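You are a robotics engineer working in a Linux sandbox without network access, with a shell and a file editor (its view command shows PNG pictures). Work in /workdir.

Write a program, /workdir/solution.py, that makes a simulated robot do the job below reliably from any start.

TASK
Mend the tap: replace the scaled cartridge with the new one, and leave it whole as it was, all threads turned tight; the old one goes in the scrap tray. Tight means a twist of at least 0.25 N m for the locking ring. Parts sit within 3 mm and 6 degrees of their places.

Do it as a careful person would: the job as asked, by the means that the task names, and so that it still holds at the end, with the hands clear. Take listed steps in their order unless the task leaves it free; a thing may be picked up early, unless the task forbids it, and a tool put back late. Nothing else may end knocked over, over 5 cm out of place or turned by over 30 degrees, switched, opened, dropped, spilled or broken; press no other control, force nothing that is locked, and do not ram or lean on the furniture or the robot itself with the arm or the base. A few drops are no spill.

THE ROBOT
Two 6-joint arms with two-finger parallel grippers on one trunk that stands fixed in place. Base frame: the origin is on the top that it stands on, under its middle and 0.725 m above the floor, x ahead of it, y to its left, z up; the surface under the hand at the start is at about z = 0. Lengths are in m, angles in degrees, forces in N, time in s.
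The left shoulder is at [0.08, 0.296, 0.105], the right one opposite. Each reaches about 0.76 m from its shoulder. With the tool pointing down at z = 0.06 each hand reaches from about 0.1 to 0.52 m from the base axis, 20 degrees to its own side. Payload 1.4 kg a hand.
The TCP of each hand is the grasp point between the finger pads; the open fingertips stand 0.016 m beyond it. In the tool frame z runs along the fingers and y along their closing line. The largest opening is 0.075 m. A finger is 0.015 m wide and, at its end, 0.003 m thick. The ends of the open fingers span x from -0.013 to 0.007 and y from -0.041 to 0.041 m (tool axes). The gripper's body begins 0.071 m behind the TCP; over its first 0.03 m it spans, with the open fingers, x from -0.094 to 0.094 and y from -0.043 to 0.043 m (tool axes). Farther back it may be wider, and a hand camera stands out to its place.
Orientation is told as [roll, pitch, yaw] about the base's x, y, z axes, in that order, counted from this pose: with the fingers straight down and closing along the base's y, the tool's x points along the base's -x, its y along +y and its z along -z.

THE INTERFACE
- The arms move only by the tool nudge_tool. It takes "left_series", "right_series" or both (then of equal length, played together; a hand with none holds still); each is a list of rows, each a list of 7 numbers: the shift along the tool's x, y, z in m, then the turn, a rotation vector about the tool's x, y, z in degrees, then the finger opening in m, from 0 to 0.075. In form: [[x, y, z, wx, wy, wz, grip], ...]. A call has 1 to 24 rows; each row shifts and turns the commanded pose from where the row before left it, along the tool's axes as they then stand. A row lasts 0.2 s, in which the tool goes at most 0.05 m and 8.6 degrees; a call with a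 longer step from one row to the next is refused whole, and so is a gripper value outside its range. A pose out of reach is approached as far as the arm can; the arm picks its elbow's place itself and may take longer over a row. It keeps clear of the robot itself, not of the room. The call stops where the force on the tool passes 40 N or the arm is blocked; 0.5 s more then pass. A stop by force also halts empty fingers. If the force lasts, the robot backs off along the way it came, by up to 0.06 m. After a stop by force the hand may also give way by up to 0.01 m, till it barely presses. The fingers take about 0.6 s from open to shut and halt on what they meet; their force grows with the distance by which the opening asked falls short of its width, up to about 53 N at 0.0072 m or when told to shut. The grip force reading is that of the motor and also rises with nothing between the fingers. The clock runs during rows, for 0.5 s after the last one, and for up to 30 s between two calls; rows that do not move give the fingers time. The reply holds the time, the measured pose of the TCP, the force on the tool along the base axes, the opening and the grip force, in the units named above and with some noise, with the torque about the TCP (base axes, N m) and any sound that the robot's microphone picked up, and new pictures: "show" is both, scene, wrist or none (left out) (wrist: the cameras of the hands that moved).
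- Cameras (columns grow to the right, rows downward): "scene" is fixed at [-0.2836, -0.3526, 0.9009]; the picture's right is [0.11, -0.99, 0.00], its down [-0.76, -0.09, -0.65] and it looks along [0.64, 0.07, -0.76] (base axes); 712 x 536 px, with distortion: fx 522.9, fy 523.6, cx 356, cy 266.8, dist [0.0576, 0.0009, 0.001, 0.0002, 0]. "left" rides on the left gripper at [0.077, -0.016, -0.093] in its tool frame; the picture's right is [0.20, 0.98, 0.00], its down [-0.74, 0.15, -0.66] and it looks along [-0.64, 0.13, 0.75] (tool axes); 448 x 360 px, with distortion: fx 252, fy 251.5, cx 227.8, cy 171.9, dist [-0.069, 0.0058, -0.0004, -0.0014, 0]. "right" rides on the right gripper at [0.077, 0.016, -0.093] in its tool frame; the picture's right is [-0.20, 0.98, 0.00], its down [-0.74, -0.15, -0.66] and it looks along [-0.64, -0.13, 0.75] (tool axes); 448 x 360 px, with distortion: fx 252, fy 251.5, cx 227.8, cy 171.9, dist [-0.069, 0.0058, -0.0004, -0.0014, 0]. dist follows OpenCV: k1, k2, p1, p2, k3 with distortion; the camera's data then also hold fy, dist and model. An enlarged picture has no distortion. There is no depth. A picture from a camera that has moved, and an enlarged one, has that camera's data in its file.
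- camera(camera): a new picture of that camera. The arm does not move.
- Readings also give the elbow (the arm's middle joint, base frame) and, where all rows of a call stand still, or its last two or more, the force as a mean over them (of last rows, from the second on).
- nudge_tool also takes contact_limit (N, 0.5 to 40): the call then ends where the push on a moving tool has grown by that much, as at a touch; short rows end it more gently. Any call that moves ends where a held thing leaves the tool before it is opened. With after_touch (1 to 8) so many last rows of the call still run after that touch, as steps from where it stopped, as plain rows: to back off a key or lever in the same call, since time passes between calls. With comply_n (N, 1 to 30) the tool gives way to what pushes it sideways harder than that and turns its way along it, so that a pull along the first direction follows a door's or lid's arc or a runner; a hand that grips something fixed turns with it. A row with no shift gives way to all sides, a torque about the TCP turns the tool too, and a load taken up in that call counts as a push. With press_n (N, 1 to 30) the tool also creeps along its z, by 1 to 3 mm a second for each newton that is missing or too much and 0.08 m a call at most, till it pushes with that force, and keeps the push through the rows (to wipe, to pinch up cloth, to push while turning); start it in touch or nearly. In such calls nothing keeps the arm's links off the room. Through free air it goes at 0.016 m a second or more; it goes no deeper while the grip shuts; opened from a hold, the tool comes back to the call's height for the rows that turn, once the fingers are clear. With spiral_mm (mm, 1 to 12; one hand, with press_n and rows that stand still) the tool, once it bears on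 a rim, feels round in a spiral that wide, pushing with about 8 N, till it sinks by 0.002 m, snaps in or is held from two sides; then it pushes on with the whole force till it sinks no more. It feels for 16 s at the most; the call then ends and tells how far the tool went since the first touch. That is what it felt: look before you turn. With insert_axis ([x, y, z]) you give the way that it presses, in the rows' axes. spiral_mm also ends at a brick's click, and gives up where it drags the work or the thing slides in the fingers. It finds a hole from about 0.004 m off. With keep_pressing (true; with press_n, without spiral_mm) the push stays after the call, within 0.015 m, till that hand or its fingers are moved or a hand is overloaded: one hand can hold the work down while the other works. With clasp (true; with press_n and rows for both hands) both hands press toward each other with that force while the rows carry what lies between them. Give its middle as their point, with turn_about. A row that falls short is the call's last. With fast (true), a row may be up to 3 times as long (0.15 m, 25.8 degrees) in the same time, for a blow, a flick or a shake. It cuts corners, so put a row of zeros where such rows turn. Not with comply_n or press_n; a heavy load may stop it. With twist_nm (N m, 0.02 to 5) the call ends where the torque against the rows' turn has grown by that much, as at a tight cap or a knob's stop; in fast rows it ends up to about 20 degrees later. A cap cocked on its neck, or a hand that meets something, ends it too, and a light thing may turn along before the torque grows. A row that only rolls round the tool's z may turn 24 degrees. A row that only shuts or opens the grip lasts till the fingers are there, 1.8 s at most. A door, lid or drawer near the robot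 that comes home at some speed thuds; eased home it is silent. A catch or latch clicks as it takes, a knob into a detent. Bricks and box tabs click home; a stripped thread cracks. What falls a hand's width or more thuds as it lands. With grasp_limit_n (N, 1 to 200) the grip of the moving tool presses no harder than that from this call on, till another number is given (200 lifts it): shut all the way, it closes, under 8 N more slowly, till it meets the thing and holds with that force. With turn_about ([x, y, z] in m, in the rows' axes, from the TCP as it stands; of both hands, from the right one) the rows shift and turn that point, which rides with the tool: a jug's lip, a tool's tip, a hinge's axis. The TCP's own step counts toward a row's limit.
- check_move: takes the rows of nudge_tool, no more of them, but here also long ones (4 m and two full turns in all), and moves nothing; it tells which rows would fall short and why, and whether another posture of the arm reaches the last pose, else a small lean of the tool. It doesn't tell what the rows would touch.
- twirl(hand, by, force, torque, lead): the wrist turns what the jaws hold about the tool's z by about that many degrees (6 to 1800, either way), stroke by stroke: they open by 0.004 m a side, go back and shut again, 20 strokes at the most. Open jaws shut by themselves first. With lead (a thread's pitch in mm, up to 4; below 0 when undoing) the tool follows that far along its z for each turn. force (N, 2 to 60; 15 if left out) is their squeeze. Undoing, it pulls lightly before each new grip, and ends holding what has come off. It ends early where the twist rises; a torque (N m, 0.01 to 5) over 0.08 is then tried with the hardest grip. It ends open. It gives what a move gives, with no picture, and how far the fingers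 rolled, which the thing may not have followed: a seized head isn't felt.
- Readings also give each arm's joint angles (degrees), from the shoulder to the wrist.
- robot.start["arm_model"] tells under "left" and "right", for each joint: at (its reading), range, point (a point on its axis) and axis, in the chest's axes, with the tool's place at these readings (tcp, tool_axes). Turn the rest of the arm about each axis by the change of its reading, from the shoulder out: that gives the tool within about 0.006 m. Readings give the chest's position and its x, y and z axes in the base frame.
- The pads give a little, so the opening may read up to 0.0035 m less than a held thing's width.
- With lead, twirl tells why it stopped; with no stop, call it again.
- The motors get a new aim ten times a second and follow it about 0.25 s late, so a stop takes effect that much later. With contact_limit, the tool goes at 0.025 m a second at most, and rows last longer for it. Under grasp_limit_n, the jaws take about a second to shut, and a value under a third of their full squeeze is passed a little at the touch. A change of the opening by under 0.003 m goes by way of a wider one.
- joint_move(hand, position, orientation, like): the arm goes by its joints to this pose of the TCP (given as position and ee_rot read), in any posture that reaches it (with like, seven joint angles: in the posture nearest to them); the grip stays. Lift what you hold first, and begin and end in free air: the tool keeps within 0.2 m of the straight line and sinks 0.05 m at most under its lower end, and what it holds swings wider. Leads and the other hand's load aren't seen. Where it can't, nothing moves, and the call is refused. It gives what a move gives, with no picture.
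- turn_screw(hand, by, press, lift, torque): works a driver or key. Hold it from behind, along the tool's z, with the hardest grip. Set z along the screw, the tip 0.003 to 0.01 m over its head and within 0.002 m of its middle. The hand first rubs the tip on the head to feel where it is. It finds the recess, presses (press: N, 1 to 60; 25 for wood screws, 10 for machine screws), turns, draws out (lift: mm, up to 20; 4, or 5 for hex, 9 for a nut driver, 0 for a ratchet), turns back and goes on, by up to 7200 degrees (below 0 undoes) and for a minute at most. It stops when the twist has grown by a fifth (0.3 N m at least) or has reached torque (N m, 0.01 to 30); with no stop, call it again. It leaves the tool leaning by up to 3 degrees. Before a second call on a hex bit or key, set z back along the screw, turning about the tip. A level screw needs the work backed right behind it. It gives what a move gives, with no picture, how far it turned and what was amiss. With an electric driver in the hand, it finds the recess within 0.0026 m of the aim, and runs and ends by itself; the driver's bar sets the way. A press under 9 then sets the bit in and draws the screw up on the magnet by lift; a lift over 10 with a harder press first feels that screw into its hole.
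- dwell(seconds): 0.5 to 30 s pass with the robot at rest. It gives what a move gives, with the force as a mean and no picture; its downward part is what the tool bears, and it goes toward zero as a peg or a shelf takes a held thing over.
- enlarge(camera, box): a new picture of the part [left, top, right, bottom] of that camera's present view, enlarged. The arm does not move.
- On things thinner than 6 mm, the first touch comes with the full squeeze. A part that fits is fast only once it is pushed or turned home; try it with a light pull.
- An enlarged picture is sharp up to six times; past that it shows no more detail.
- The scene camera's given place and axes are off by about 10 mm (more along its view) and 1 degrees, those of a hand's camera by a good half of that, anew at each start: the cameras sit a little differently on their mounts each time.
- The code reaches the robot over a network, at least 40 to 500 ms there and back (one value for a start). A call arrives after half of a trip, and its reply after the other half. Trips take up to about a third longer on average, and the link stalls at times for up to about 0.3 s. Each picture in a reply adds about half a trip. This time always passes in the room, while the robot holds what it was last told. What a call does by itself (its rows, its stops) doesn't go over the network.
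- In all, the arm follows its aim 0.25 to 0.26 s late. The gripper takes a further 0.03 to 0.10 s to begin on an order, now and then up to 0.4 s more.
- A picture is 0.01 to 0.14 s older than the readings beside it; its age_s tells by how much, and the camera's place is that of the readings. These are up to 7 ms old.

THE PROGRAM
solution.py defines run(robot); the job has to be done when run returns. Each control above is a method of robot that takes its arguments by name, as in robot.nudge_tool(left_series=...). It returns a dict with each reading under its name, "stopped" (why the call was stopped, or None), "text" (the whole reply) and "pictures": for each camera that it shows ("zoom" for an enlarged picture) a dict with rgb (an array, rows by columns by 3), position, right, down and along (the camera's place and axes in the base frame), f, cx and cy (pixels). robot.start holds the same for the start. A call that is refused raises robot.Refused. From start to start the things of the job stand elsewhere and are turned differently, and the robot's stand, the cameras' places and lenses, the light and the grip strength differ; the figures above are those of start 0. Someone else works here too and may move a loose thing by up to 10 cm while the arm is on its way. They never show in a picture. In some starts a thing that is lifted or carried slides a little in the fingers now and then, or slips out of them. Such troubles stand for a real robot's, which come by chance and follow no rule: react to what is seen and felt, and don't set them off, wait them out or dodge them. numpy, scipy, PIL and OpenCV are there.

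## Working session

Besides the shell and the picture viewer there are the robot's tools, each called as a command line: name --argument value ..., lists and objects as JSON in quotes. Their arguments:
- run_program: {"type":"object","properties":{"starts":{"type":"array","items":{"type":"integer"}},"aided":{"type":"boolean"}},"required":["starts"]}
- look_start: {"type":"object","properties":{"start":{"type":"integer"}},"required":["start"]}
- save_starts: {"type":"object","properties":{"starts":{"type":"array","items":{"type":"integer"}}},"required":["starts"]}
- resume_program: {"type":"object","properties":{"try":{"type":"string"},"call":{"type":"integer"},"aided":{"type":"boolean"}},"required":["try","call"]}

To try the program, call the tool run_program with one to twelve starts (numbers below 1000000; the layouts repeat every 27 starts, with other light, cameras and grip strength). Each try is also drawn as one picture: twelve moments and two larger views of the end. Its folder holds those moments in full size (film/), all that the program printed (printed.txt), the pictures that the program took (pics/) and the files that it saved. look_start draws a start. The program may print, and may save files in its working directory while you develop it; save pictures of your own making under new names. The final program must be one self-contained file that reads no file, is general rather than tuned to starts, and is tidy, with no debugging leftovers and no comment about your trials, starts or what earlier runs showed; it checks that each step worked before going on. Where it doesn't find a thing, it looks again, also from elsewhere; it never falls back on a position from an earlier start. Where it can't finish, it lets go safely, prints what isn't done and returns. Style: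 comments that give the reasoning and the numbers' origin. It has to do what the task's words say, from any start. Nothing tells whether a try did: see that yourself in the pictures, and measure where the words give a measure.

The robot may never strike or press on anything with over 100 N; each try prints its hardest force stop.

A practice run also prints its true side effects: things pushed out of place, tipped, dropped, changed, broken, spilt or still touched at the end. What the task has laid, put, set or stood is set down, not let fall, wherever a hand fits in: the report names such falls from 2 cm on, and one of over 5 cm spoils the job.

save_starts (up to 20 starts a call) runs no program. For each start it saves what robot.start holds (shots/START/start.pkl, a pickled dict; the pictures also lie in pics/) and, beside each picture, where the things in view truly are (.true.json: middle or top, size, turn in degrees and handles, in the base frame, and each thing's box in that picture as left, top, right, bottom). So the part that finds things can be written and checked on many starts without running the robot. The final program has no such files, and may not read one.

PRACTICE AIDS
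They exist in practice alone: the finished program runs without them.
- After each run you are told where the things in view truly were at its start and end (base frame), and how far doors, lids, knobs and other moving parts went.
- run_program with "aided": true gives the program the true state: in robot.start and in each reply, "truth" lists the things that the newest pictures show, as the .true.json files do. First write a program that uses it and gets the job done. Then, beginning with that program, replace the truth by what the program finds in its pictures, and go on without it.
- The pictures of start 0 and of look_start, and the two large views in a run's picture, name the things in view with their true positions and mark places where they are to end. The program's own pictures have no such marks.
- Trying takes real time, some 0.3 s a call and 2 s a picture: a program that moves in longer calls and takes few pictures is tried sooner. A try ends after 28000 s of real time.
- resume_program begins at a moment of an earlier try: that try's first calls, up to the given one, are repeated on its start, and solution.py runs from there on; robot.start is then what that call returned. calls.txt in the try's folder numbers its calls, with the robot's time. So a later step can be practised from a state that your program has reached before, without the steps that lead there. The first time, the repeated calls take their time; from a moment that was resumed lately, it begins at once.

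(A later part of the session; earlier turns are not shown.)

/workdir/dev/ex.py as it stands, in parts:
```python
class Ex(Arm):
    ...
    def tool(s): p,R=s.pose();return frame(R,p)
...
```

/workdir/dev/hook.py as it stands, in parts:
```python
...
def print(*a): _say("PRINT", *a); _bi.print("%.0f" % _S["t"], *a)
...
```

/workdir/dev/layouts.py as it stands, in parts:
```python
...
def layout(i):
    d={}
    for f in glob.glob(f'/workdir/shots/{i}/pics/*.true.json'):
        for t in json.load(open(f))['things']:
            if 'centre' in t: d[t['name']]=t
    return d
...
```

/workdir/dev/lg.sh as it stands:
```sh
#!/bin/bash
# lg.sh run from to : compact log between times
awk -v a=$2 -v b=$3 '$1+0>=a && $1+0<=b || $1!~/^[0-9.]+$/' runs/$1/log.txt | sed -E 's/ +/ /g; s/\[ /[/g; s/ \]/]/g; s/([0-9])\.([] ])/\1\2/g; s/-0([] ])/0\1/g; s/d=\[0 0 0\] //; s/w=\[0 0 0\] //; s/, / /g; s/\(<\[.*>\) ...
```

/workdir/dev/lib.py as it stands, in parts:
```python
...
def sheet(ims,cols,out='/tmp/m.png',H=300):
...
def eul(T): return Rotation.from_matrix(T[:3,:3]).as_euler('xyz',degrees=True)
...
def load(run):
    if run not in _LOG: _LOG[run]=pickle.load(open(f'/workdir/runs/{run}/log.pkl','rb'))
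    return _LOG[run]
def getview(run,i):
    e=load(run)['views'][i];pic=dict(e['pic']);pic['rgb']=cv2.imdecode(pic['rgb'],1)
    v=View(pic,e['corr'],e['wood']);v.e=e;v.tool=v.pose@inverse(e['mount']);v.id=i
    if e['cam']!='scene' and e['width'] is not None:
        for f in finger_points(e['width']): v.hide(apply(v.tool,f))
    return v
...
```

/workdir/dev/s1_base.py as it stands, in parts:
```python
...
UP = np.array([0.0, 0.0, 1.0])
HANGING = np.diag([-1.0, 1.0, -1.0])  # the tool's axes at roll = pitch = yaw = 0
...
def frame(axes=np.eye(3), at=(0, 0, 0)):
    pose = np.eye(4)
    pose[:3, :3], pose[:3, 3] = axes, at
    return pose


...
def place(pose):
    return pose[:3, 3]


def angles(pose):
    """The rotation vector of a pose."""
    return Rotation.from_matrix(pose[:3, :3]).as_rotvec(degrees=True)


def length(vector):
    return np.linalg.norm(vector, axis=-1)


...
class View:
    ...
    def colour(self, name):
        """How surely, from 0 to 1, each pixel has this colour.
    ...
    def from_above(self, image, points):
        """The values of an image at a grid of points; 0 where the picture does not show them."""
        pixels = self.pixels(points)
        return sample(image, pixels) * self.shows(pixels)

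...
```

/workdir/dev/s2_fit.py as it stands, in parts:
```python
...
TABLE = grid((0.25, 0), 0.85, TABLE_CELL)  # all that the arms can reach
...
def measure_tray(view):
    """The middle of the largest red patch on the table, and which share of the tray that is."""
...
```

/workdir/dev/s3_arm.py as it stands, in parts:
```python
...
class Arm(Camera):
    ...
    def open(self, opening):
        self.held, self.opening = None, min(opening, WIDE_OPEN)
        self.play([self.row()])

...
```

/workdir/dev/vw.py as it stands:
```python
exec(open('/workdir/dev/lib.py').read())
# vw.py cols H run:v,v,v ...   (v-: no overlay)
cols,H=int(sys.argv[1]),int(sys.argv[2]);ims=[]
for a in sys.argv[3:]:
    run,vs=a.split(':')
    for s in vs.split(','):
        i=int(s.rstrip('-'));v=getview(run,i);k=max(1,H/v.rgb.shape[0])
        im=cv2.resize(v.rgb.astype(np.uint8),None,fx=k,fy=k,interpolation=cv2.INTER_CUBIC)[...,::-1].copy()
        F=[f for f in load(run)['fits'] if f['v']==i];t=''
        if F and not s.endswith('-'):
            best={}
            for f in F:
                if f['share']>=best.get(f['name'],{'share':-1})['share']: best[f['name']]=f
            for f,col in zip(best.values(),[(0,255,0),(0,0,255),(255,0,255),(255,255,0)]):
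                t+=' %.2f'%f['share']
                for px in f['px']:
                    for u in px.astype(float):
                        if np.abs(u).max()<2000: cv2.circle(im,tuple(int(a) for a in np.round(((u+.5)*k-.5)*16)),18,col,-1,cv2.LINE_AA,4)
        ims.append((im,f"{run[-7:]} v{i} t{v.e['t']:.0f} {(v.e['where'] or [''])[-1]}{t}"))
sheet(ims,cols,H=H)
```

View /tmp/m.png

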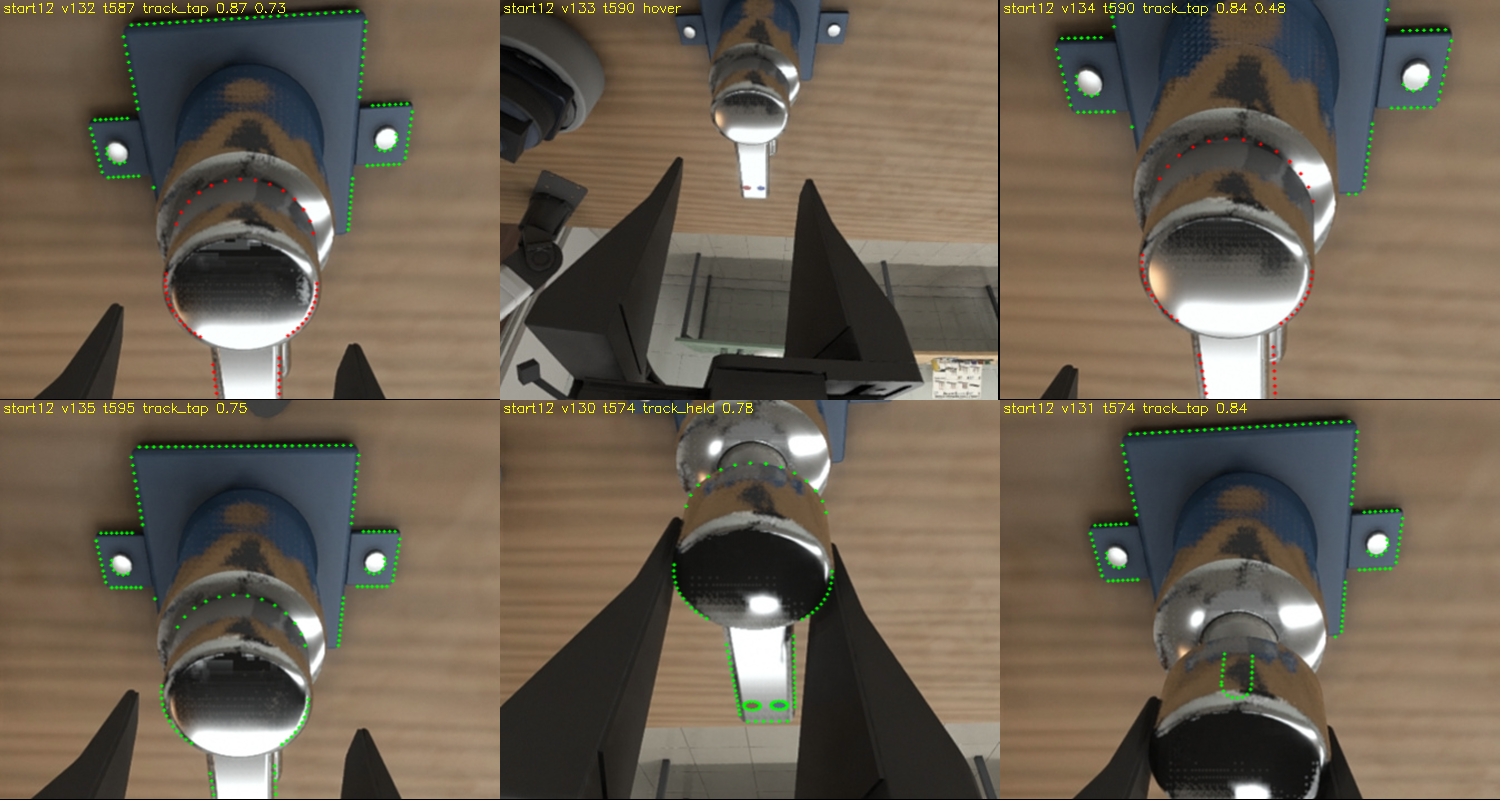

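```bash
cd /workdir; dev/lg.sh 015_start22 232 345 190 | grep -v -E "CALIBRATE|LOOKOUT|TRACK_LOOSE" | cut -c1-175 | head -110
```

```text
 239.2 #136 r 1r g=50 -> p=[319.5 -39.3 54] e=[-2.8 3.2 45.1] F=[1.2 0.8 0.0] Tz=0.02 o=49.9
 243.1 #137 r 15r d=[37.1 -98.2 -81.3] w=[9.7 -21.2 41.5] g=50 -> p=[373.4 -192.4 135.6] e=[-3.1 -17.5 2.4] F=[1.2 0.1 1.5] Tz=0.05 o=49.9
 243.1 seek v42 0.83/78 [6.9 -3.4 0.4][0.5 -0.3 -0.5] -> <[369.2 -208.1 -1.4][-4.3 -0.7 -43.9]>
 245.6 #139 r 1r d=[0.9 -7.5 5.3] w=[0.6 0 0.2] g=50 -> p=[372.2 -197.2 128.2] e=[-4.0 -17.1 2.3] F=[2.3 1.3 1.2] Tz=0.02 o=49.9
 245.6 seek v43 0.85/84 [1.2 -0.5 -0.2][0 -0.2 -0.2] -> <[369.7 -209.3 -1.5][-4.3 -0.9 -44.1]>
 248.8 #141 r 2r d=[9.4 -3.4 33.7] w=[-0.1 -0.6 0.3] g=50 -> p=[373 -204.8 92.5] e=[-4.2 -17.5 2.2] F=[2.1 0.2 0.5] Tz=-0.03 o=49.9
 248.8 seek v44 0.74/73 [-0.8 3.1 -0.9][-0.1 -0.4 -0.5] -> <[371.3 -206.6 -2.6][-4.3 -1.4 -44.6]>
 251.6 #143 r 1r d=[3.3 5 12.7] w=[0.1 -0.5 0.5] g=50 -> p=[374.8 -202.7 81.9] e=[-4.0 -18.3 1.6] F=[-0.6 -0.7 1.6] Tz=0.0 o=49.9
 252.7 #144 r 1r d=[1.7 2.1 3.3] w=[0.2 0.4 -0.1] g=50 -> p=[374.2 -200.3 77.4] e=[-4.1 -18.1 1.8] F=[0.1 -0.4 1.1] Tz=0.01 o=49.9
 252.7 seek v45 0.72/76 [-1.2 2.7 -0.9][0.2 0.2 0.3] -> <[372.2 -203.9 -3.7][-4.1 -1.2 -44.3]>
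 255.3 #146 r 1r d=[-0.7 1.6 0.2] w=[-0.3 0.1 -0.1] g=50 -> p=[373.7 -199.4 77.2] e=[-4.1 -18.0 1.8] F=[0.5 -1.0 0.5] Tz=-0.02 o=49.9
 256.4 #147 r 1r d=[-1.3 0.8 0.5] w=[-0.2 0.1 -0.1] g=50 -> p=[375.4 -198.8 74.8] e=[-4.2 -17.4 1.8] F=[-1.6 -0.4 -0.2] Tz=0.0 o=49.9
 256.4 seek v46 0.70/74 [0.3 0.2 0.5][0.1 0 0.1] -> <[372.6 -204 -3.2][-4.1 -1.2 -44.2]>
 259.4 #149 r 1r g=0 gl30 -> p=[375.3 -198.3 74.9] e=[-4.2 -17.4 1.9] F=[-0.1 0.2 0.0] Tz=0.01 o=42.6
 260.7 #150 r 1r g=51 -> p=[375.4 -198.5 74.9] e=[-4.2 -17.4 1.8] F=[-0.4 -1.3 -0.3] Tz=-0.02 o=51.2
 260.7 PRINT Trouble: the fingers did not close on the scaled cartridge.
 260.7 RECOVER scaled cartridge
 261.8 #151 r 1r g=51 -> p=[375.4 -198.5 74.9] e=[-4.2 -17.4 1.8] F=[0.1 -1.0 -0.1] Tz=-0.02 o=51.2
 263.8 #152 r 5r d=[-17.9 -4.2 -57.1] g=51 -> p=[374.8 -198.6 131.9] e=[-4.3 -17.1 1.9] F=[0.4 -0.1 -0.7] Tz=-0.02 o=51.2
 263.8 HOVER right [372.6 -204 -3.2]
 265.9 #154 r 4r d=[50.2 -17.3 -47.1] w=[-7.6 7.6 -14.6] g=51 -> p=[320.8 -220 167.9] e=[0.1 -11.0 16.8] F=[1.8 1.1 1.7] Tz=-0.02 o=51.2
 265.9 SEE_ON_TAP scaled cartridge
 265.9 seek v48 0.90/124 [0.6 -7.2 -3.4][-0.3 0 0.2] -> <[368 -209.7 -6.1][-4.4 -1.2 -44]>
 265.9 seek v48 seated 0.76/58 [0.1 -0.1 -12.1][0 0 0] -> <[369.6 -207 35.7][-4.4 -1.2 -44.1]>
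 265.9 = <[0.1 -0.1 41.9][0 0 0]>
 265.9 SCRAP scaled cartridge
 265.9 FETCH right scaled cartridge .
 265.9 CHOOSE right scaled cartridge <[369.6 -207 35.7][-4.4 -1.2 -44.1]> 
 265.9 = <[13.3 0 36.6][162.5 -9.8 -118.5]>
 265.9 PICK_UP right scaled cartridge <[13.3 0 36.6][162.5 -9.8 -118.5]>
 275.1 #158 r 1r g=50 -> p=[319 -220.8 166.8] e=[0.1 -10.6 17.1] F=[1.6 0.7 1.2] Tz=0.0 o=50.1
 276.8 #159 r 3r d=[-44.6 3.3 51.5] w=[3.5 -6.1 0.1] g=50 -> p=[370.3 -200.7 126.5] e=[-3.1 -16.7 17.1] F=[3.9 0.5 1.7] Tz=0.01 o=50.1
 276.8 seek v49 0.90/104 [0.2 2.9 4.1][0.1 -0.2 -0.4] -> <[370.3 -207.6 -2.2][-4.3 -1.5 -44.5]>
 279.3 #161 r 1r d=[-5.4 0.7 -3.1] w=[0.5 -0.4 0.6] g=50 -> p=[372.6 -199.1 128.8] e=[-3.5 -16.9 16.9] F=[-1.1 -0.1 -1.6] Tz=0.04 o=50.1
 279.3 seek v50 0.90/103 [0.2 -0.2 -0.1][0 0 0] -> <[370.3 -207.8 -2.3][-4.3 -1.5 -44.5]>
 282.1 #163 r 2r d=[11 0.2 34.5] w=[0.2 -0.1 0.3] g=50 -> p=[373.5 -199.2 95.9] e=[-3.8 -17.2 16.3] F=[-1.5 -1.1 0.1] Tz=0.03 o=50.1
 283.2 #164 r 1r d=[1.5 -1.7 3.4] w=[-0.3 0.2 -0.3] g=50 -> p=[374.6 -201.1 91.7] e=[-3.8 -17.3 16.3] F=[-0.4 1.0 0.4] Tz=0.0 o=50.1
 283.2 seek v51 0.79/89 [-0.2 2.1 0.1][0 0.1 -0.2] -> <[371.7 -206.2 -2.3][-4.3 -1.5 -44.7]>
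 285.8 #166 r 1r d=[4.7 1.6 12.5] w=[-0.3 0.3 -0.1] g=50 -> p=[373.6 -201.2 78.5] e=[-3.4 -16.8 16.4] F=[0.3 -0.4 1.5] Tz=-0.02 o=50.1
 286.9 #167 r 1r d=[-0.9 0.3 0.4] w=[0.2 -0.2 0.1] g=50 -> p=[374.6 -201.2 78] e=[-3.4 -16.9 16.4] F=[0.4 0.6 0.3] Tz=0.0 o=50.1
 286.9 seek v52 0.78/84 [-0.6 1.4 -0.1][-0.1 0.2 -0.1] -> <[372.2 -204.8 -2.6][-4.4 -1.3 -44.8]>
 289.4 #169 r 1r d=[-0.4 1.6 -0.3] w=[0 0 0.2] g=50 -> p=[374 -200 78] e=[-3.4 -16.9 16.5] F=[-0.2 0.2 0.6] Tz=0.0 o=50.1
 290.5 #170 r 1r d=[-1.4 0.3 0.3] w=[0.1 0.1 0.3] g=50 -> p=[374 -199.6 77.8] e=[-3.3 -16.9 16.1] F=[0.4 -1.1 0.2] Tz=0.01 o=50.1
 290.5 seek v53 0.77/83 [-1 0.3 0.2][0 0 0.1] -> <[371.7 -203.9 -2.4][-4.4 -1.3 -44.7]>
 293.9 #172 r 1r g=0 gl30 -> p=[374.7 -199.5 78.1] e=[-3.3 -16.9 16.0] F=[1.6 1.6 1.3] Tz=0.04 o=33.2
 293.9 LIFT_OFF 0.07
 295.8 #173 r 5r d=[-9.5 0.1 -26] g=0 -> p=[375.7 -197.7 102.3] e=[-3.3 -16.4 16.0] F=[2.7 0.1 0.3] Tz=0.03 o=33.2
 295.8 fit v54 old_cartridge 0.61/48 [-0.6 -0.7 -0.2][-0.7 1.2 -1.2] -> <[373.9 -200.5 63.7][-5.4 0.2 -46.2]>
 295.8 seek v54 old_cartridge 0.59/45 [-1.5 -2.2 2.2][0.2 0.1 -0.3] -> <[372.4 -200.7 66.3][-4.5 -0.8 -45.1]>
 295.8 HOVER right [553.8 -543.8 0]
 301.8 #176 r 16r d=[-159.3 -197.3 -14.2] w=[5.5 -7.8 41.4] g=0 -> p=[497 -517.1 169] e=[-0.1 -24.2 -26.0] F=[-5.8 1.6 -3.7] Tz=0.05 o=33.2
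 301.8 SEE_TRAY . 0.75
 301.8 SET_DOWN right [564.3 -575.3 4] red
 304.7 #179 r 2r d=[-67.4 -21.4 45.8] w=[1.4 -16.1 0.5] g=0 -> p=[560.4 -569.7 160.8] e=[-1.0 -40.1 -26.9] F=[2.2 -1.1 1.2] Tz=-0.05 o=33.2
 304.7 fit v57 old_cartridge 0.68/54 [0 -0.2 0.4][-0.2 0.1 0.1] -> <[571.5 -575.9 124.7][16.4 -9.2 -89.7]>
 304.7 seek v57 old_cartridge 0.70/55 [-0.1 -0.4 0.7][0 -0.1 0.2] -> <[571.3 -575.7 125][16.6 -9.4 -89.7]>
 308.8 #182 r 5r d=[50.1 0.7 70.5] w=[2.4 10.2 -0.6] g=0 -> p=[560 -574.9 70.7] e=[-3.7 -29.7 -26.6] F=[5.9 -3.4 -0.3] Tz=-0.01 o=33.2
 308.8 fit v58 old_cartridge 0.76/59 [0 -0.1 0.1][-0.1 0 0.2] -> <[563.5 -579.3 32.3][5.8 -6.3 -89.3]>
 308.8 seek v58 old_cartridge 0.76/59 [0 -0.1 0.1][-0.1 0 0.1] -> <[563.5 -579.3 32.3][5.8 -6.3 -89.3]>
 311.3 #184 r 1r d=[5.5 3.9 12.3] w=[0.1 -0.4 0.1] g=0 -> p=[563.4 -573.5 61.5] e=[-3.7 -30.0 -26.6] F=[-1.1 -0.3 0.0] Tz=0.08 o=33.2
 312.4 #185 r 1r d=[3.7 0.4 3.9] w=[0.1 0.1 0.1] g=0 -> p=[563 -572.9 54.1] e=[-3.7 -29.7 -26.5] F=[1.0 -0.5 0.3] Tz=0.05 o=33.2
 312.4 PRESS [0 0 -1000] 0.05 5
 313.7 #186 r 4r d=[7.4 0.8 13] g=0 cl5 -> p=[562.4 -572.3 50.3] e=[-3.7 -29.5 -26.5] F=[2.3 -1.4 -1.0] Tz=-0.02 o=33.2 STOP2
 314.9 #187 r 4r d=[6.7 0.6 13.4] w=[0 -0.2 0] g=0 cl5 -> p=[562.7 -571.9 46.6] e=[-3.6 -29.5 -26.7] F=[2.8 -1.2 0.1] Tz=0.02 o=33.2 STOP2
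 316.1 #188 r 4r d=[6.8 0.1 13.4] w=[0 -0.2 -0.2] g=0 cl5 -> p=[561.3 -571.6 44.6] e=[-3.6 -29.1 -26.7] F=[-0.8 0.0 -0.4] Tz=0.01 o=33.2 STOP2
 317.4 #189 r 4r d=[5.5 0.5 14.1] w=[0 -0.6 -0.1] g=0 cl5 -> p=[560.9 -571.8 43.3] e=[-3.7 -28.9 -26.7] F=[6.7 -3.4 1.3] Tz=-0.01 o=33.2 STOP2
 318.7 #190 r 4r d=[5.2 0.9 14.2] w=[-0.1 -0.8 -0.1] g=0 cl5 -> p=[560.9 -571 41.9] e=[-3.6 -28.9 -26.7] F=[-0.8 0.5 -0.1] Tz=0.01 o=33.2 STOP2
 319.9 #191 r 4r d=[4.9 0.2 14.4] w=[0 -0.8 -0.1] g=0 cl5 -> p=[561.8 -571 41] e=[-3.7 -29.0 -26.7] F=[-8.2 4.1 -2.7] Tz=0.02 o=33.2 STOP1
 319.9 LET_GO right
 321.2 #192 r 1r g=49 -> p=[562.5 -572.4 41.5] e=[-3.7 -29.4 -26.7] F=[-1.4 0.4 -0.6] Tz=0.03 o=49.5
 323.3 #193 r 5r d=[-25.9 -3 -47.1] w=[0 -1 0] g=49 -> p=[563.2 -572.7 102.3] e=[-3.7 -31.8 -26.7] F=[5.2 -1.5 1.6] Tz=-0.01 o=49.5
 324.4 #194 r 1r d=[4.9 0.3 5.2] w=[0 1.4 -0.1] g=49 -> p=[558.9 -571.7 92] e=[-3.6 -29.7 -26.8] F=[-4.5 2.8 -0.2] Tz=-0.06 o=49.5
 324.4 LOCATE right scaled cartridge
 324.4 HOVER right [563.6 -573.4 0]
 326.7 #196 r 4r d=[17.3 -1.5 -101.1] w=[-2.7 2.7 1.7] g=49 -> p=[507.4 -540.6 167.5] e=[-0.1 -28.5 -27.9] F=[5.4 -1.9 1.2] Tz=-0.01 o=49.5
 326.7 SEE_LOOSE right scaled cartridge
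 326.7 seek v60 old_cartridge 0.72/78 [-7.8 -7.2 -5.7][-0.3 0.7 0] -> <[554 -581.1 -3.5][-1.6 5.1 -0.1]>
 326.7 seek v60 old_cartridge 0.36/32 [-0.7 -6.2 -7.7][12.8 0.5 0.1] -> <[537.9 -579.5 21.6][-153.9 85 -166.7]>
 326.7 SEE_TRAY . 0.6
 326.7 PRINT Trouble: the scaled cartridge is not in the tray.
 326.7 RECOVER scaled cartridge
 326.7 SCRAP scaled cartridge
 326.7 FETCH right scaled cartridge .
 326.7 LOCATE right scaled cartridge
 326.7 HOVER right [555.6 -580.6 0]
 331.0 #200 r 2r d=[-4.6 -11 -5] w=[0.6 -1.7 1.3] g=49 -> p=[498 -548.4 166.2] e=[0.0 -28.1 -29.6] F=[5.9 -4.1 3.0] Tz=-0.01 o=49.5
 331.0 SEE_LOOSE right scaled cartridge
 331.0 seek v62 old_cartridge 0.74/80 [-0.3 0.6 -7.2][-0.3 0.9 0] -> <[553.3 -580.5 -5.8][-1.4 5.4 -0.1]>
 331.0 seek v62 old_cartridge 0.35/32 [1.8 9.5 2.3][29.9 0.1 0] -> <[539.8 -571.2 18][-135.7 85.4 -165.6]>
 331.0 CHOOSE right scaled cartridge <[553.3 -580.5 -5.8][-1.4 5.4 -0.1]> 
 331.0 = <[25.1 0 29.9][-157.2 -33.8 143]>
 331.0 PICK_UP right scaled cartridge <[25.1 0 29.9][-157.2 -33.8 143]>
 336.7 #204 r 1r g=50 -> p=[498.1 -548.5 166.2] e=[0.0 -28.1 -29.6] F=[2.8 0.0 1.4] Tz=0.0 o=49.5
 338.6 #205 r 4r d=[-6.4 4.2 98.3] w=[3.4 -7.9 -2.2] g=50 -> p=[556.1 -580.5 85.5] e=[-4.7 -36.1 -27.1] F=[0.7 -1.0 1.2] Tz=0.04 o=49.5
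 338.6 seek v63 old_cartridge 0.82/82 [7.8 4 5.2][0.4 0.1 -0.2] -> <[561.6 -576.4 -1.5][-1.1 5.5 -0.3]>
 340.9 #207 r 1r d=[-5.7 8.6 1.2] w=[0.1 0.4 0.3] g=50 -> p=[564.8 -576.3 92.3] e=[-4.5 -36.5 -27.4] F=[-6.2 3.3 -2.7] Tz=0.03 o=49.5
 340.9 seek v64 old_cartridge 0.83/71 [-1 0.2 -0.4][0.1 0.2 -0.1] -> <[560.6 -576.2 -1.8][-1 5.7 -0.4]>
 343.5 #209 r 3r d=[24.7 2.5 32.7] w=[0 1 0] g=50 -> p=[564.5 -575.9 55.6] e=[-4.8 -35.6 -27.4] F=[2.5 -1.4 1.3] Tz=0.01 o=49.5
 344.6 #210 r 1r d=[2.8 0.6 3.6] w=[-0.2 0.2 0.1] g=50 -> p=[565.5 -574.6 50] e=[-4.7 -35.2 -27.4] F=[4.2 -2.3 0.8] Tz=0.06 o=49.5
 344.6 seek v65 old_cartridge 0.53/56 [3 0.1 0.7][0 0 0] -> <[563.6 -576.1 -1.3][-1 5.7 -0.4]>
```

```bash
cd /workdir; python3 dev/vw.py 3 400 015_start22:45,46,55-,56-,59-,61-; python3 - <<'E'
exec(open('/workdir/dev/lib.py').read())
L=load('015_start22')
for i in (46,55,56,59,61):
    e=L['views'][i];v=getview('015_start22',i)
    print(i,[(k,t['centre']) for k,t in e['truth'].items() if 'tray' in k or 'scaled' in k], measure_tray(v))
E
```

```text
Traceback (most recent call last):
  File "<stdin>", line 5, in <module>
KeyError: 'centre'
```

View /tmp/m.png

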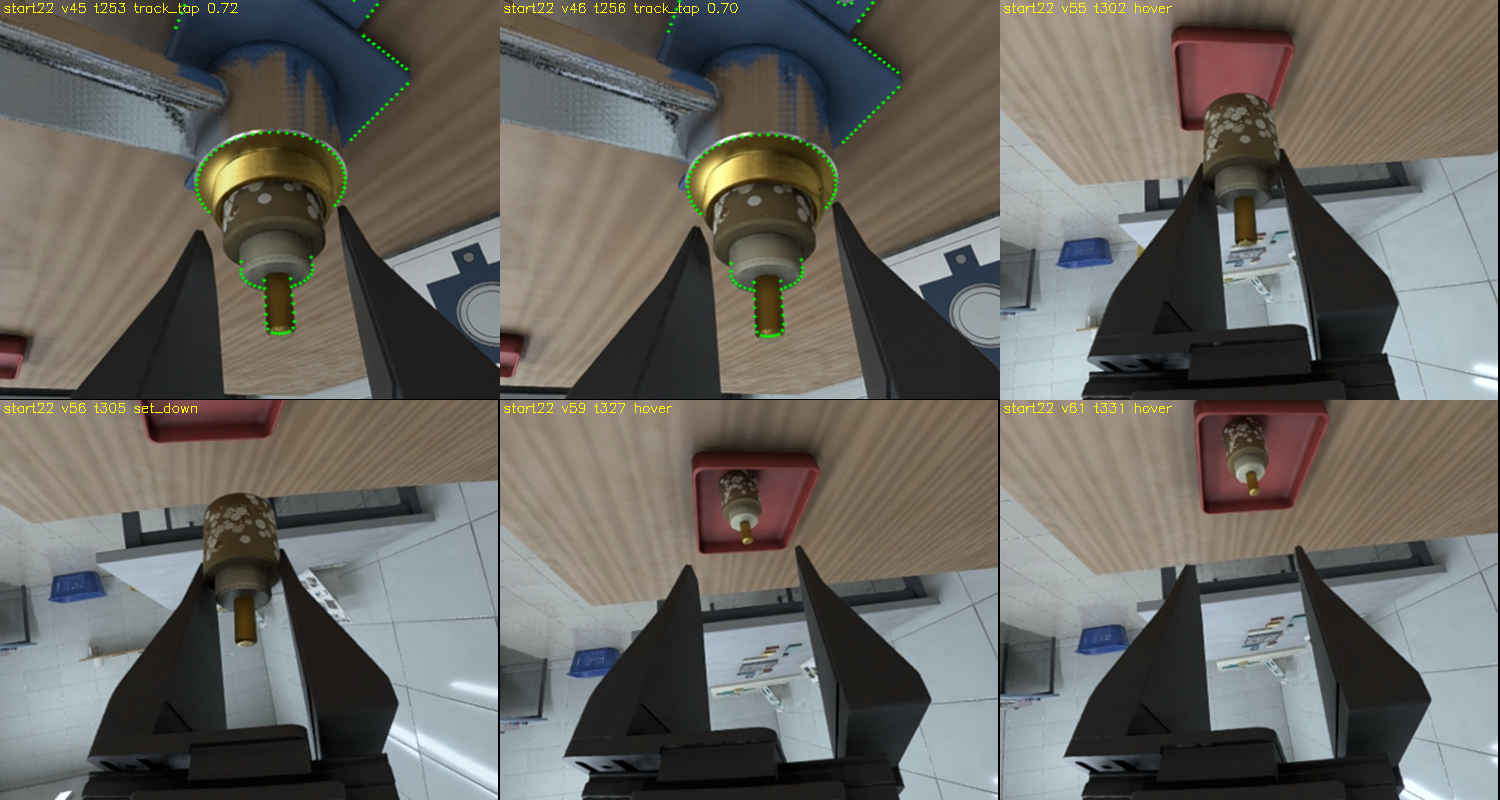

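```bash
cd /workdir; python3 - <<'E'
exec(open('/workdir/dev/lib.py').read())
L=load('015_start22')
ims=[]
for i in (55,59,61):
    e=L['views'][i];v=getview('015_start22',i)
    m=measure_tray(v)
    print(i,[(k,t.get('centre',t.get('top'))) for k,t in e['truth'].items() if 'tray' in k or 'scaled' in k], m[0]*1000,m[1],v.wood)
    ims.append(np.dstack([(v.colour('red')*255).astype(np.uint8)]*3))
    ims.append(np.dstack([(v.from_above(v.colour('red'),TABLE+UP*.015)*255).astype(np.uint8)]*3))
sheet(ims,6,H=200)
print(layout(22))
E
```

```text
55 [('scaled cartridge', [0.496, -0.527, 0.171]), ('scrap tray', [0.595, -0.596, 0.011])] [ 577.5 -582.5    0. ] 0.8347905974289219 [ 0.1 -0.2]
59 [('scaled cartridge', [0.565, -0.583, 0.037]), ('scrap tray', [0.595, -0.596, 0.011])] [ 623.8 -616.3    0. ] 1.413461958194875 [ 0.1 -0.2]
61 [('scaled cartridge', [0.565, -0.583, 0.037]), ('scrap tray', [0.595, -0.596, 0.011])] [ 576.3 -586.3    0. ] 0.9204548218034946 [ 0.1 -0.2]
{'new cartridge': {'name': 'new cartridge', 'centre': [0.221, -0.098, 0.033], 'size': [0.035, 0.035, 0.066], 'yaw': 18.0, 'tilt': 0, 'foot_top_z': [0.0, 0.066]}, 'cover dome': {'name': 'cover dome', 'centre': [0.371, -0.194, 0.07], 'size': [0.057, 0.057, 0.036], 'yaw': -45.0, 'tilt': 0, 'foot_top_z': [0.052, 0.088]}, 'tap handle': {'name': 'tap handle', 'centre': [0.351, -0.214, 0.103], 'size': [0.044, 0.1, 0.026], 'yaw': -45.0, 'tilt': 0, 'foot_top_z': [0.089, 0.116]}, 'leaflet': {'name': 'leaflet', 'centre': [0.525, 0.092, 0.133], 'size': [0.42, 0.193, 0.265], 'yaw': -63.0, 'tilt': 0, 'foot_top_z': [0.0, 0.265], 'box': [-17, 104, 221, 372]}, 'scrap tray': {'name': 'scrap tray', 'centre': [0.595, -0.596, 0.011], 'size': [0.13, 0.11, 0.022], 'yaw': -46.0, 'tilt': 0, 'foot_top_z': [0.0, 0.022]}}
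```

View /tmp/m.png

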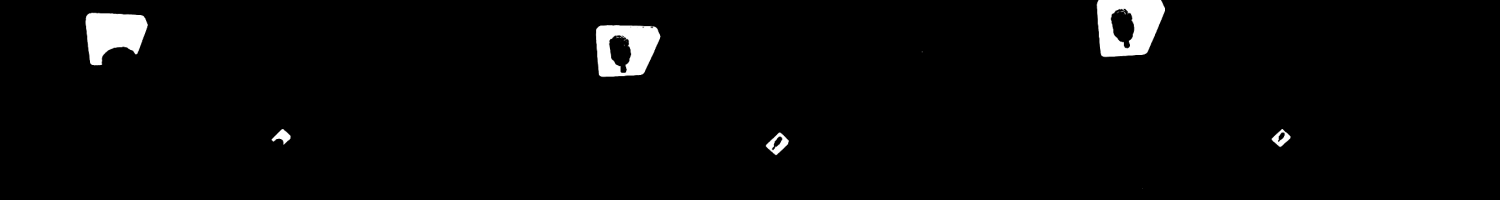

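```bash
cd /workdir; python3 - <<'E'
exec(open('/workdir/dev/lib.py').read())
L=load('015_start22')
for i in (55,56,59,60,61,62):
    e=L['views'][i];v=getview('015_start22',i)
    print(i,e['n'],e['t'],place(v.tool)*1000,eul(v.tool@frame(HANGING)),e['pic'].get('age_s'))
# how much do the readings move between the end of a move and the picture that follows it?
import re,os
for run in sorted(os.listdir('/workdir/runs')):
    if run[:3]!='015': continue
    L=load(run);last={}
    for l in open(f'/workdir/runs/{run}/log.txt'):
        m=re.match(r'\s*([\d.]+)\s+#(\d+) ([lr]) \d+r.*p=\[(.*?)\] e=\[(.*?)\]',l)
        if m: last[int(m[2])]=(m[3],np.array(m[4].split(),float),np.array(m[5].split(','),float))
    out=[];ages=[]
    for i,e in enumerate(L['views']):
        if e['n']-1 in last and last[e['n']-1][0]==e['cam'][0]:
            p=e['pic'];T=frame(Rotation.from_matrix(np.array([p['right'],p['down'],p['along']]).T).as_matrix(),p['position'])@e['corr']@inverse(e['mount'])
            d=length(place(T)*1000-last[e['n']-1][1]);out.append((round(d,1),i,e['where'][-1]));ages.append(p.get('age_s',0))
    out.sort(reverse=True);print(run,len(out),np.median([o[0] for o in out]),out[:4],np.round(np.max(ages),2))
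E
```

```text
55 177 301.8 [ 498.6 -517.4  172.4] [ -0.1 -24.9 -26. ] 0.09
56 180 304.7 [ 560.8 -569.8  160.9] [ -1.1 -40.1 -26.9] 0.082
59 197 326.7 [ 500.6 -536.9  165.2] [ -0.1 -27.  -27.9] 0.082
60 198 326.7 [ 498.5 -535.7  158.5] [ -0.  -25.3 -28.1] 0.108
61 201 331.0 [ 498.2 -548.4  165.8] [ -0.1 -28.1 -29.5] 0.086
62 202 331.0 [ 498.2 -548.4  165.8] [ -0.1 -28.1 -29.5] 0.082
015_start12 137 0.8 [(np.float64(5.8), 283, 'hover'), (np.float64(5.8), 175, 'hover'), (np.float64(5.0), 301, 'hover'), (np.float64(4.3), 265, 'hover')] 0.06
015_start13 89 1.1 [(np.float64(3.4), 87, 'track_tap'), (np.float64(2.6), 86, 'track_tap'), (np.float64(2.6), 80, 'track_tap'), (np.float64(2.5), 38, 'track_held')] 0.05
015_start15 86 1.2 [(np.float64(2.9), 38, 'track_held'), (np.float64(2.7), 85, 'track_tap'), (np.float64(2.6), 83, 'track_tap'), (np.float64(2.5), 82, 'track_tap')] 0.12
015_start17 88 0.9 [(np.float64(3.0), 85, 'track_tap'), (np.float64(2.9), 38, 'track_held'), (np.float64(2.7), 90, 'track_tap'), (np.float64(2.7), 89, 'track_tap')] 0.06
015_start18 178 0.7 [(np.float64(2.6), 123, 'track_tap'), (np.float64(2.4), 128, 'track_tap'), (np.float64(2.2), 129, 'track_tap'), (np.float64(2.1), 124, 'track_tap')] 0.12
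015_start20 92 0.9 [(np.float64(2.2), 95, 'track_tap'), (np.float64(2.2), 93, 'track_tap'), (np.float64(2.1), 100, 'track_tap'), (np.float64(2.1), 56, 'set_down')] 0.06
015_start22 104 1.15 [(np.float64(8.1), 59, 'hover'), (np.float64(3.8), 55, 'hover'), (np.float64(2.6), 105, 'track_tap'), (np.float64(2.6), 100, 'track_tap')] 0.11
015_start23 85 0.8 [(np.float64(2.4), 85, 'track_tap'), (np.float64(2.2), 92, 'track_tap'), (np.float64(2.2), 89, 'track_tap'), (np.float64(2.0), 91, 'track_tap')] 0.1
015_start24 148 0.9 [(np.float64(3.4), 132, 'track_tap'), (np.float64(2.8), 134, 'track_tap'), (np.float64(2.7), 133, 'track_tap'), (np.float64(2.7), 131, 'track_tap')] 0.1
015_start26 8 0.95 [(np.float64(1.9), 17, 'find_tray'), (np.float64(1.4), 13, 'find_tray'), (np.float64(1.2), 15, 'find_tray'), (np.float64(1.0), 3, 'calibrate')] 0.11
015_start6 99 1.1 [(np.float64(3.2), 118, 'track_tap'), (np.float64(3.2), 101, 'track_held'), (np.float64(3.1), 120, 'track_tap'), (np.float64(2.9), 126, 'track_tap')] 0.05
015_start8 94 1.3 [(np.float64(4.9), 55, 'set_down'), (np.float64(3.8), 51, 'set_down'), (np.float64(3.7), 88, 'track_tap'), (np.float64(3.3), 89, 'track_tap')] 0.05
```

```bash
cd /workdir; python3 - <<'E'
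exec(open('/workdir/dev/lib.py').read())
import re,os
for run in ('015_start13','015_start8'):
    L=load(run);last={}
    for l in open(f'/workdir/runs/{run}/log.txt'):
        m=re.match(r'\s*([\d.]+)\s+#(\d+) ([lr]) \d+r.*p=\[(.*?)\] e=\[(.*?)\]',l)
        if m: last[int(m[2])]=(m[3],np.array(m[4].split(),float),np.array(m[5].split(','),float),l)
    for i,e in list(enumerate(L['views']))[66:92]:
        n=max(k for k in last if k<e['n'])
        p=e['pic'];T=frame(Rotation.from_matrix(np.array([p['right'],p['down'],p['along']]).T).as_matrix(),p['position'])@e['corr']@inverse(e['mount'])
        R=frame(Rotation.from_euler('xyz',last[n][2],degrees=True).as_matrix()@HANGING,last[n][1]/1000)
        d=inverse(R)@T
        print(i,e['n']-n,e['where'][-1],place(d)*1000,angles(d),'yaw',last[n][2][2], e['width'])
E
sed -n 100,104p runs/015_start13/calls.txt | cut -c1-200
```

```text
66 2 track_tap [ 0.5  0.3 -0. ] [0.1 0.1 0. ] yaw 30.7 0.0337
67 1 track_tap [ 0.4  0.3 -0. ] [ 0.  -0.   0.1] yaw 30.6 0.0485
68 1 hover [0.5 1.  0.1] [0.  0.1 0. ] yaw 64.9 0.0485
69 2 see_loose [0.5 1.  0.1] [0.  0.1 0. ] yaw 64.9 0.0485
70 1 track_loose [1.2 1.  0.5] [ 0.   0.2 -0. ] yaw 60.1 0.0645
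71 1 track_loose [1.  0.9 0.1] [0.1 0.1 0. ] yaw 60.0 0.0645
72 1 track_loose [0.9 0.7 0.4] [-0.   0.1  0.1] yaw 60.4 0.0645
73 1 track_loose [1.  0.5 0.1] [-0.   0.1  0.1] yaw 60.2 0.0645
74 1 track_loose [1.1 0.8 0.2] [0.  0.1 0. ] yaw 60.1 0.0645
75 1 track_held [0.9 0.7 0.4] [0.1 0.1 0.1] yaw 59.9 0.0491
76 1 track_held [0.4 0.4 0.1] [ 0.1 -0.   0.1] yaw 45.5 0.0491
77 2 track_tap [0.4 0.4 0.1] [ 0.  -0.   0.1] yaw 45.5 0.0491
78 1 track_held [0.7 1.1 0.4] [0.  0.1 0.2] yaw 45.5 0.0491
79 2 track_tap [0.7 1.1 0.4] [-0.   0.1  0.2] yaw 45.5 0.0491
80 1 track_tap [0.7 2.5 0.3] [-0.1  0.2 -0.2] yaw 136.5 0.0682
81 1 track_tap [0.6 2.2 0.2] [-0.1  0.1 -0.1] yaw 136.4 0.0681
82 1 track_tap [0.3 2.1 0.2] [-0.   0.2 -0.1] yaw 136.3 0.0681
83 1 track_tap [0.1 1.9 0.1] [-0.   0.2 -0.4] yaw 136.5 0.0684
84 1 track_tap [0.1 2.2 0.1] [-0.1  0.2 -0.2] yaw 136.3 0.0681
85 1 track_tap [ 0.6  2.3 -0. ] [-0.1  0.2  0. ] yaw 136.3 0.0676
86 1 track_tap [-0.1  2.6  0.3] [-0.1  0.1 -0.6] yaw 136.4 0.0685
87 1 track_tap [0.4 3.3 0.4] [-0.1  0.2 -0.1] yaw 136.1 0.0676
88 1 track_tap [0.4 2.2 0.3] [-0.1  0.2 -0.1] yaw 137.1 0.068
89 1 track_tap [0.2 2.1 0. ] [ 0.1  0.2 -0.1] yaw 137.0 0.0636
90 1 hover [-0.3  0.3 -0.1] [ 0.  -0.   0.1] yaw 7.3 0.0636
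91 2 see_loose [-0.3  0.3 -0.1] [ 0.  -0.   0.1] yaw 7.3 0.0636
66 1 track_loose [ 1.1  1.1 -0.1] [-0.   0.1  0. ] yaw 60.1 0.0498
67 1 track_held [1.  1.3 0.2] [-0.1 -0.   0.1] yaw 60.2 0.0337
68 1 track_held [1.5 0.3 0.3] [-0.1  0.1  0.1] yaw 43.2 0.0337
69 2 track_tap [1.5 0.3 0.3] [-0.1  0.1  0.1] yaw 43.2 0.0337
70 1 track_held [0.9 0.8 0.3] [-0.   0.1 -0. ] yaw 42.9 0.0337
71 2 track_tap [0.9 0.8 0.3] [-0.   0.1 -0. ] yaw 42.9 0.0337
72 1 track_tap [1.2 0.6 0.1] [-0. -0.  0.] yaw 42.8 0.0485
73 1 hover [-0.8 -0.6 -0.7] [ 0.  -0.1  0.1] yaw 8.9 0.0485
74 2 see_loose [-0.8 -0.8 -0.7] [ 0.1 -0.1  0.2] yaw 8.9 0.0485
75 1 track_loose [-0.1 -0.8  0.8] [ 0.1 -0.   0.1] yaw -0.1 0.0646
76 1 track_loose [0.3 0.1 0.1] [-0.  -0.  -0.1] yaw -0.1 0.0646
77 1 track_loose [ 0.2 -0.2 -0.4] [-0.   0.1  0. ] yaw 0.0 0.0646
78 1 track_loose [ 0.1 -0.3 -0.1] [-0.  0.  0.] yaw -0.1 0.0646
79 1 track_loose [-0.1  0.1 -0.2] [ 0. -0. -0.] yaw 0.2 0.0646
80 1 track_held [0.2 0.3 0.1] [-0.   0.1  0. ] yaw 0.4 0.0494
81 1 track_held [ 1.   0.7 -0. ] [-0.1  0.   0. ] yaw 43.0 0.0494
82 2 track_tap [0.9 0.8 0. ] [-0.  0.  0.] yaw 43.0 0.0494
83 1 track_held [1.  0.4 0.1] [-0.  0.  0.] yaw 43.1 0.0494
84 2 track_tap [1.  0.4 0.1] [-0. -0.  0.] yaw 43.1 0.0494
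85 1 track_tap [ 0.7  2.8 -0.1] [-0.1 -0.  -0. ] yaw 133.5 0.0685
86 1 track_tap [0.4 2.8 0.2] [-0.1  0.1 -0.1] yaw 133.0 0.0686
87 1 track_tap [0.4 2.7 0. ] [-0.1  0.  -0.2] yaw 133.5 0.0679
88 1 track_tap [0.1 3.7 0.4] [-0.1 -0.  -0.1] yaw 133.6 0.0685
89 1 track_tap [0.6 3.2 0.1] [-0.1  0.  -0.1] yaw 133.4 0.0678
90 1 track_tap [-0.1  3.2  0.1] [-0.2 -0.  -0.2] yaw 133.4 0.0678
91 1 track_tap [ 0.5  2.7 -0. ] [-0.1  0.  -0. ] yaw 133.7 0.0681
100 144.3 s nudge_tool
101 145.3 s nudge_tool
102 147.1 s nudge_tool
103 151.2 s nudge_tool
104 152.3 s nudge_tool
```

```bash
cd /workdir; python3 - <<'E'
import pickle,glob
for f in sorted(glob.glob('runs/00[5-9]*/log.pkl'))[-3:]:
    L=pickle.load(open(f,'rb'))
    seen=set()
    for e in L:
        try: k,r=e[0],e[-1]
        except Exception: continue
        if isinstance(r,dict) and (k,tuple(r.get('pictures',{}))) not in seen:
            seen.add((k,tuple(r.get('pictures',{})))); print(f,k,list(r.keys()),list(r.get('pictures',{})),repr(r.get('text'))[:200])
E
```

```text
runs/007_start9/log.pkl nudge_tool ['stopped', 'text', 'time', 'left_position', 'left_ee_rot', 'left_wrist_force', 'left_ft_torque', 'left_opening', 'left_grasp_force', 'left_joint angles', 'left_elbow', 'right_position', 'right_ee_rot', 'right_wrist_force', 'right_ft_torque', 'right_opening', 'right_grasp_force', 'right_joint angles', 'right_elbow', "right joints allow a turn about the tool's z of", 'chest position', 'chest axes', 'truth', 'pictures'] [] "time: 57.4\nleft_position: [0.3956, 0.2964, 0.1231]\nleft_ee_rot: [-0.4, 1.0, 0.0]\nleft_wrist_force: [-0.7, -0.3, 0.7]\nleft_ft_torque: [0.04, -0.02, 0.02]\nleft_opening: 0.0749\nleft_grasp_force: 0
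runs/007_start9/log.pkl look ['stopped', 'text', '1.30 times; it has an f, cx and cy of its own', 'truth', 'pictures'] ['zoom'] '1.30 times; it has an f, cx and cy of its own'
runs/007_start9/log.pkl twirl ['stopped', 'text', 'time', 'left_position', 'left_ee_rot', 'left_wrist_force', 'left_mean force', 'left_ft_torque', 'left_opening', 'left_grasp_force', 'left_joint angles', 'left_elbow', 'right_position', 'right_ee_rot', 'right_wrist_force', 'right_mean force', 'right_ft_torque', 'right_opening', 'right_grasp_force', 'right_joint angles', 'right_elbow', 'chest position', 'chest axes', 'fingers rolled', 'strokes', 'truth', 'pictures'] [] 'time: 155.6\nleft_position: [0.3956, 0.2965, 0.1231]\nleft_ee_rot: [-0.3, 1.0, 0.0]\nleft_wrist_force: [0.8, -0.5, -1.2]\nleft_mean force: [-0.14, -0.21, 0.18]\nleft_ft_torque: [0.03, 0.01, 0.02]\nle
runs/008_start9/log.pkl nudge_tool ['stopped', 'text', 'time', 'left_position', 'left_ee_rot', 'left_wrist_force', 'left_mean force', 'left_ft_torque', 'left_opening', 'left_grasp_force', 'left_joint angles', 'left_elbow', 'right_position', 'right_ee_rot', 'right_wrist_force', 'right_mean force', 'right_ft_torque', 'right_opening', 'right_grasp_force', 'right_joint angles', 'right_elbow', "right joints allow a turn about the tool's z of", 'chest position', 'chest axes', 'truth', 'pictures'] [] "time: 83.3\nleft_position: [0.3956, 0.2964, 0.1231]\nleft_ee_rot: [-0.4, 1.0, 0.0]\nleft_wrist_force: [0.1, -0.2, -0.2]\nleft_mean force: [-0.15, 0.21, 0.19]\nleft_ft_torque: [0.02, -0.02, 0.01]\nlef
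runs/008_start9/log.pkl look ['stopped', 'text', '1.33 times; it has an f, cx and cy of its own', 'truth', 'pictures'] ['zoom'] '1.33 times; it has an f, cx and cy of its own'
runs/009_start9/log.pkl nudge_tool ['stopped', 'text', 'time', 'left_position', 'left_ee_rot', 'left_wrist_force', 'left_ft_torque', 'left_opening', 'left_grasp_force', 'left_joint angles', 'left_elbow', 'right_position', 'right_ee_rot', 'right_wrist_force', 'right_ft_torque', 'right_opening', 'right_grasp_force', 'right_joint angles', 'right_elbow', "right joints allow a turn about the tool's z of", 'chest position', 'chest axes', 'truth', 'pictures'] [] "time: 230.2\nleft_position: [0.3956, 0.2965, 0.1231]\nleft_ee_rot: [-0.3, 1.0, 0.0]\nleft_wrist_force: [0.2, 0.3, -0.6]\nleft_ft_torque: [-0.03, -0.03, -0.01]\nleft_opening: 0.0749\nleft_grasp_force:
runs/009_start9/log.pkl look ['stopped', 'text', '1.56 times; it has an f, cx and cy of its own', 'truth', 'pictures'] ['zoom'] '1.56 times; it has an f, cx and cy of its own'
```

```bash
cd /workdir; python3 - <<'E'
exec(open('/workdir/dev/lib.py').read())
import os
for run in sorted(os.listdir('/workdir/runs')):
    if run[:3] not in ('015','014','013'): continue
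    L=load(run);last={};lt={}
    for i,e in enumerate(L['views']):
        for k,t in (e.get('truth') or {}).items():
            if k in('leaflet','scrap tray') and 'centre' in t:
                c=np.array(t['centre']+[t['yaw']/1000])
                if k in last and length(c-last[k])>0.002: print(run,k,'between',lt[k],(i,e['t'],e['cam'],e['where']),(c-last[k])*1000,c*1000)
                last[k]=c;lt[k]=(i,e['t'])
E
```

```text
015_start13 leaflet between (1, 0.0) (2, 6.5, 'left', ['find_tap', 'hover', 'lookout', 'calibrate']) [-25. -15.   0.   7.] [488.  81. 133. -31.]
015_start17 leaflet between (73, 278.4) (74, 279.6, 'right', ['refit', 'fetch', 'pick_up', 'track_loose']) [ 2. -1.  0.  0.] [ 556.   14.  133. -102.]
015_start17 leaflet between (74, 279.6) (75, 281.4, 'right', ['refit', 'fetch', 'pick_up', 'track_loose']) [12. -2.  0.  3.] [568.  12. 133. -99.]
015_start17 leaflet between (75, 281.4) (76, 283.4, 'right', ['refit', 'fetch', 'pick_up', 'track_loose']) [2. 0. 0. 0.] [570.  12. 133. -99.]
015_start17 leaflet between (76, 283.4) (77, 285.3, 'right', ['refit', 'fetch', 'pick_up', 'track_loose']) [2. 0. 0. 0.] [572.  12. 133. -99.]
```

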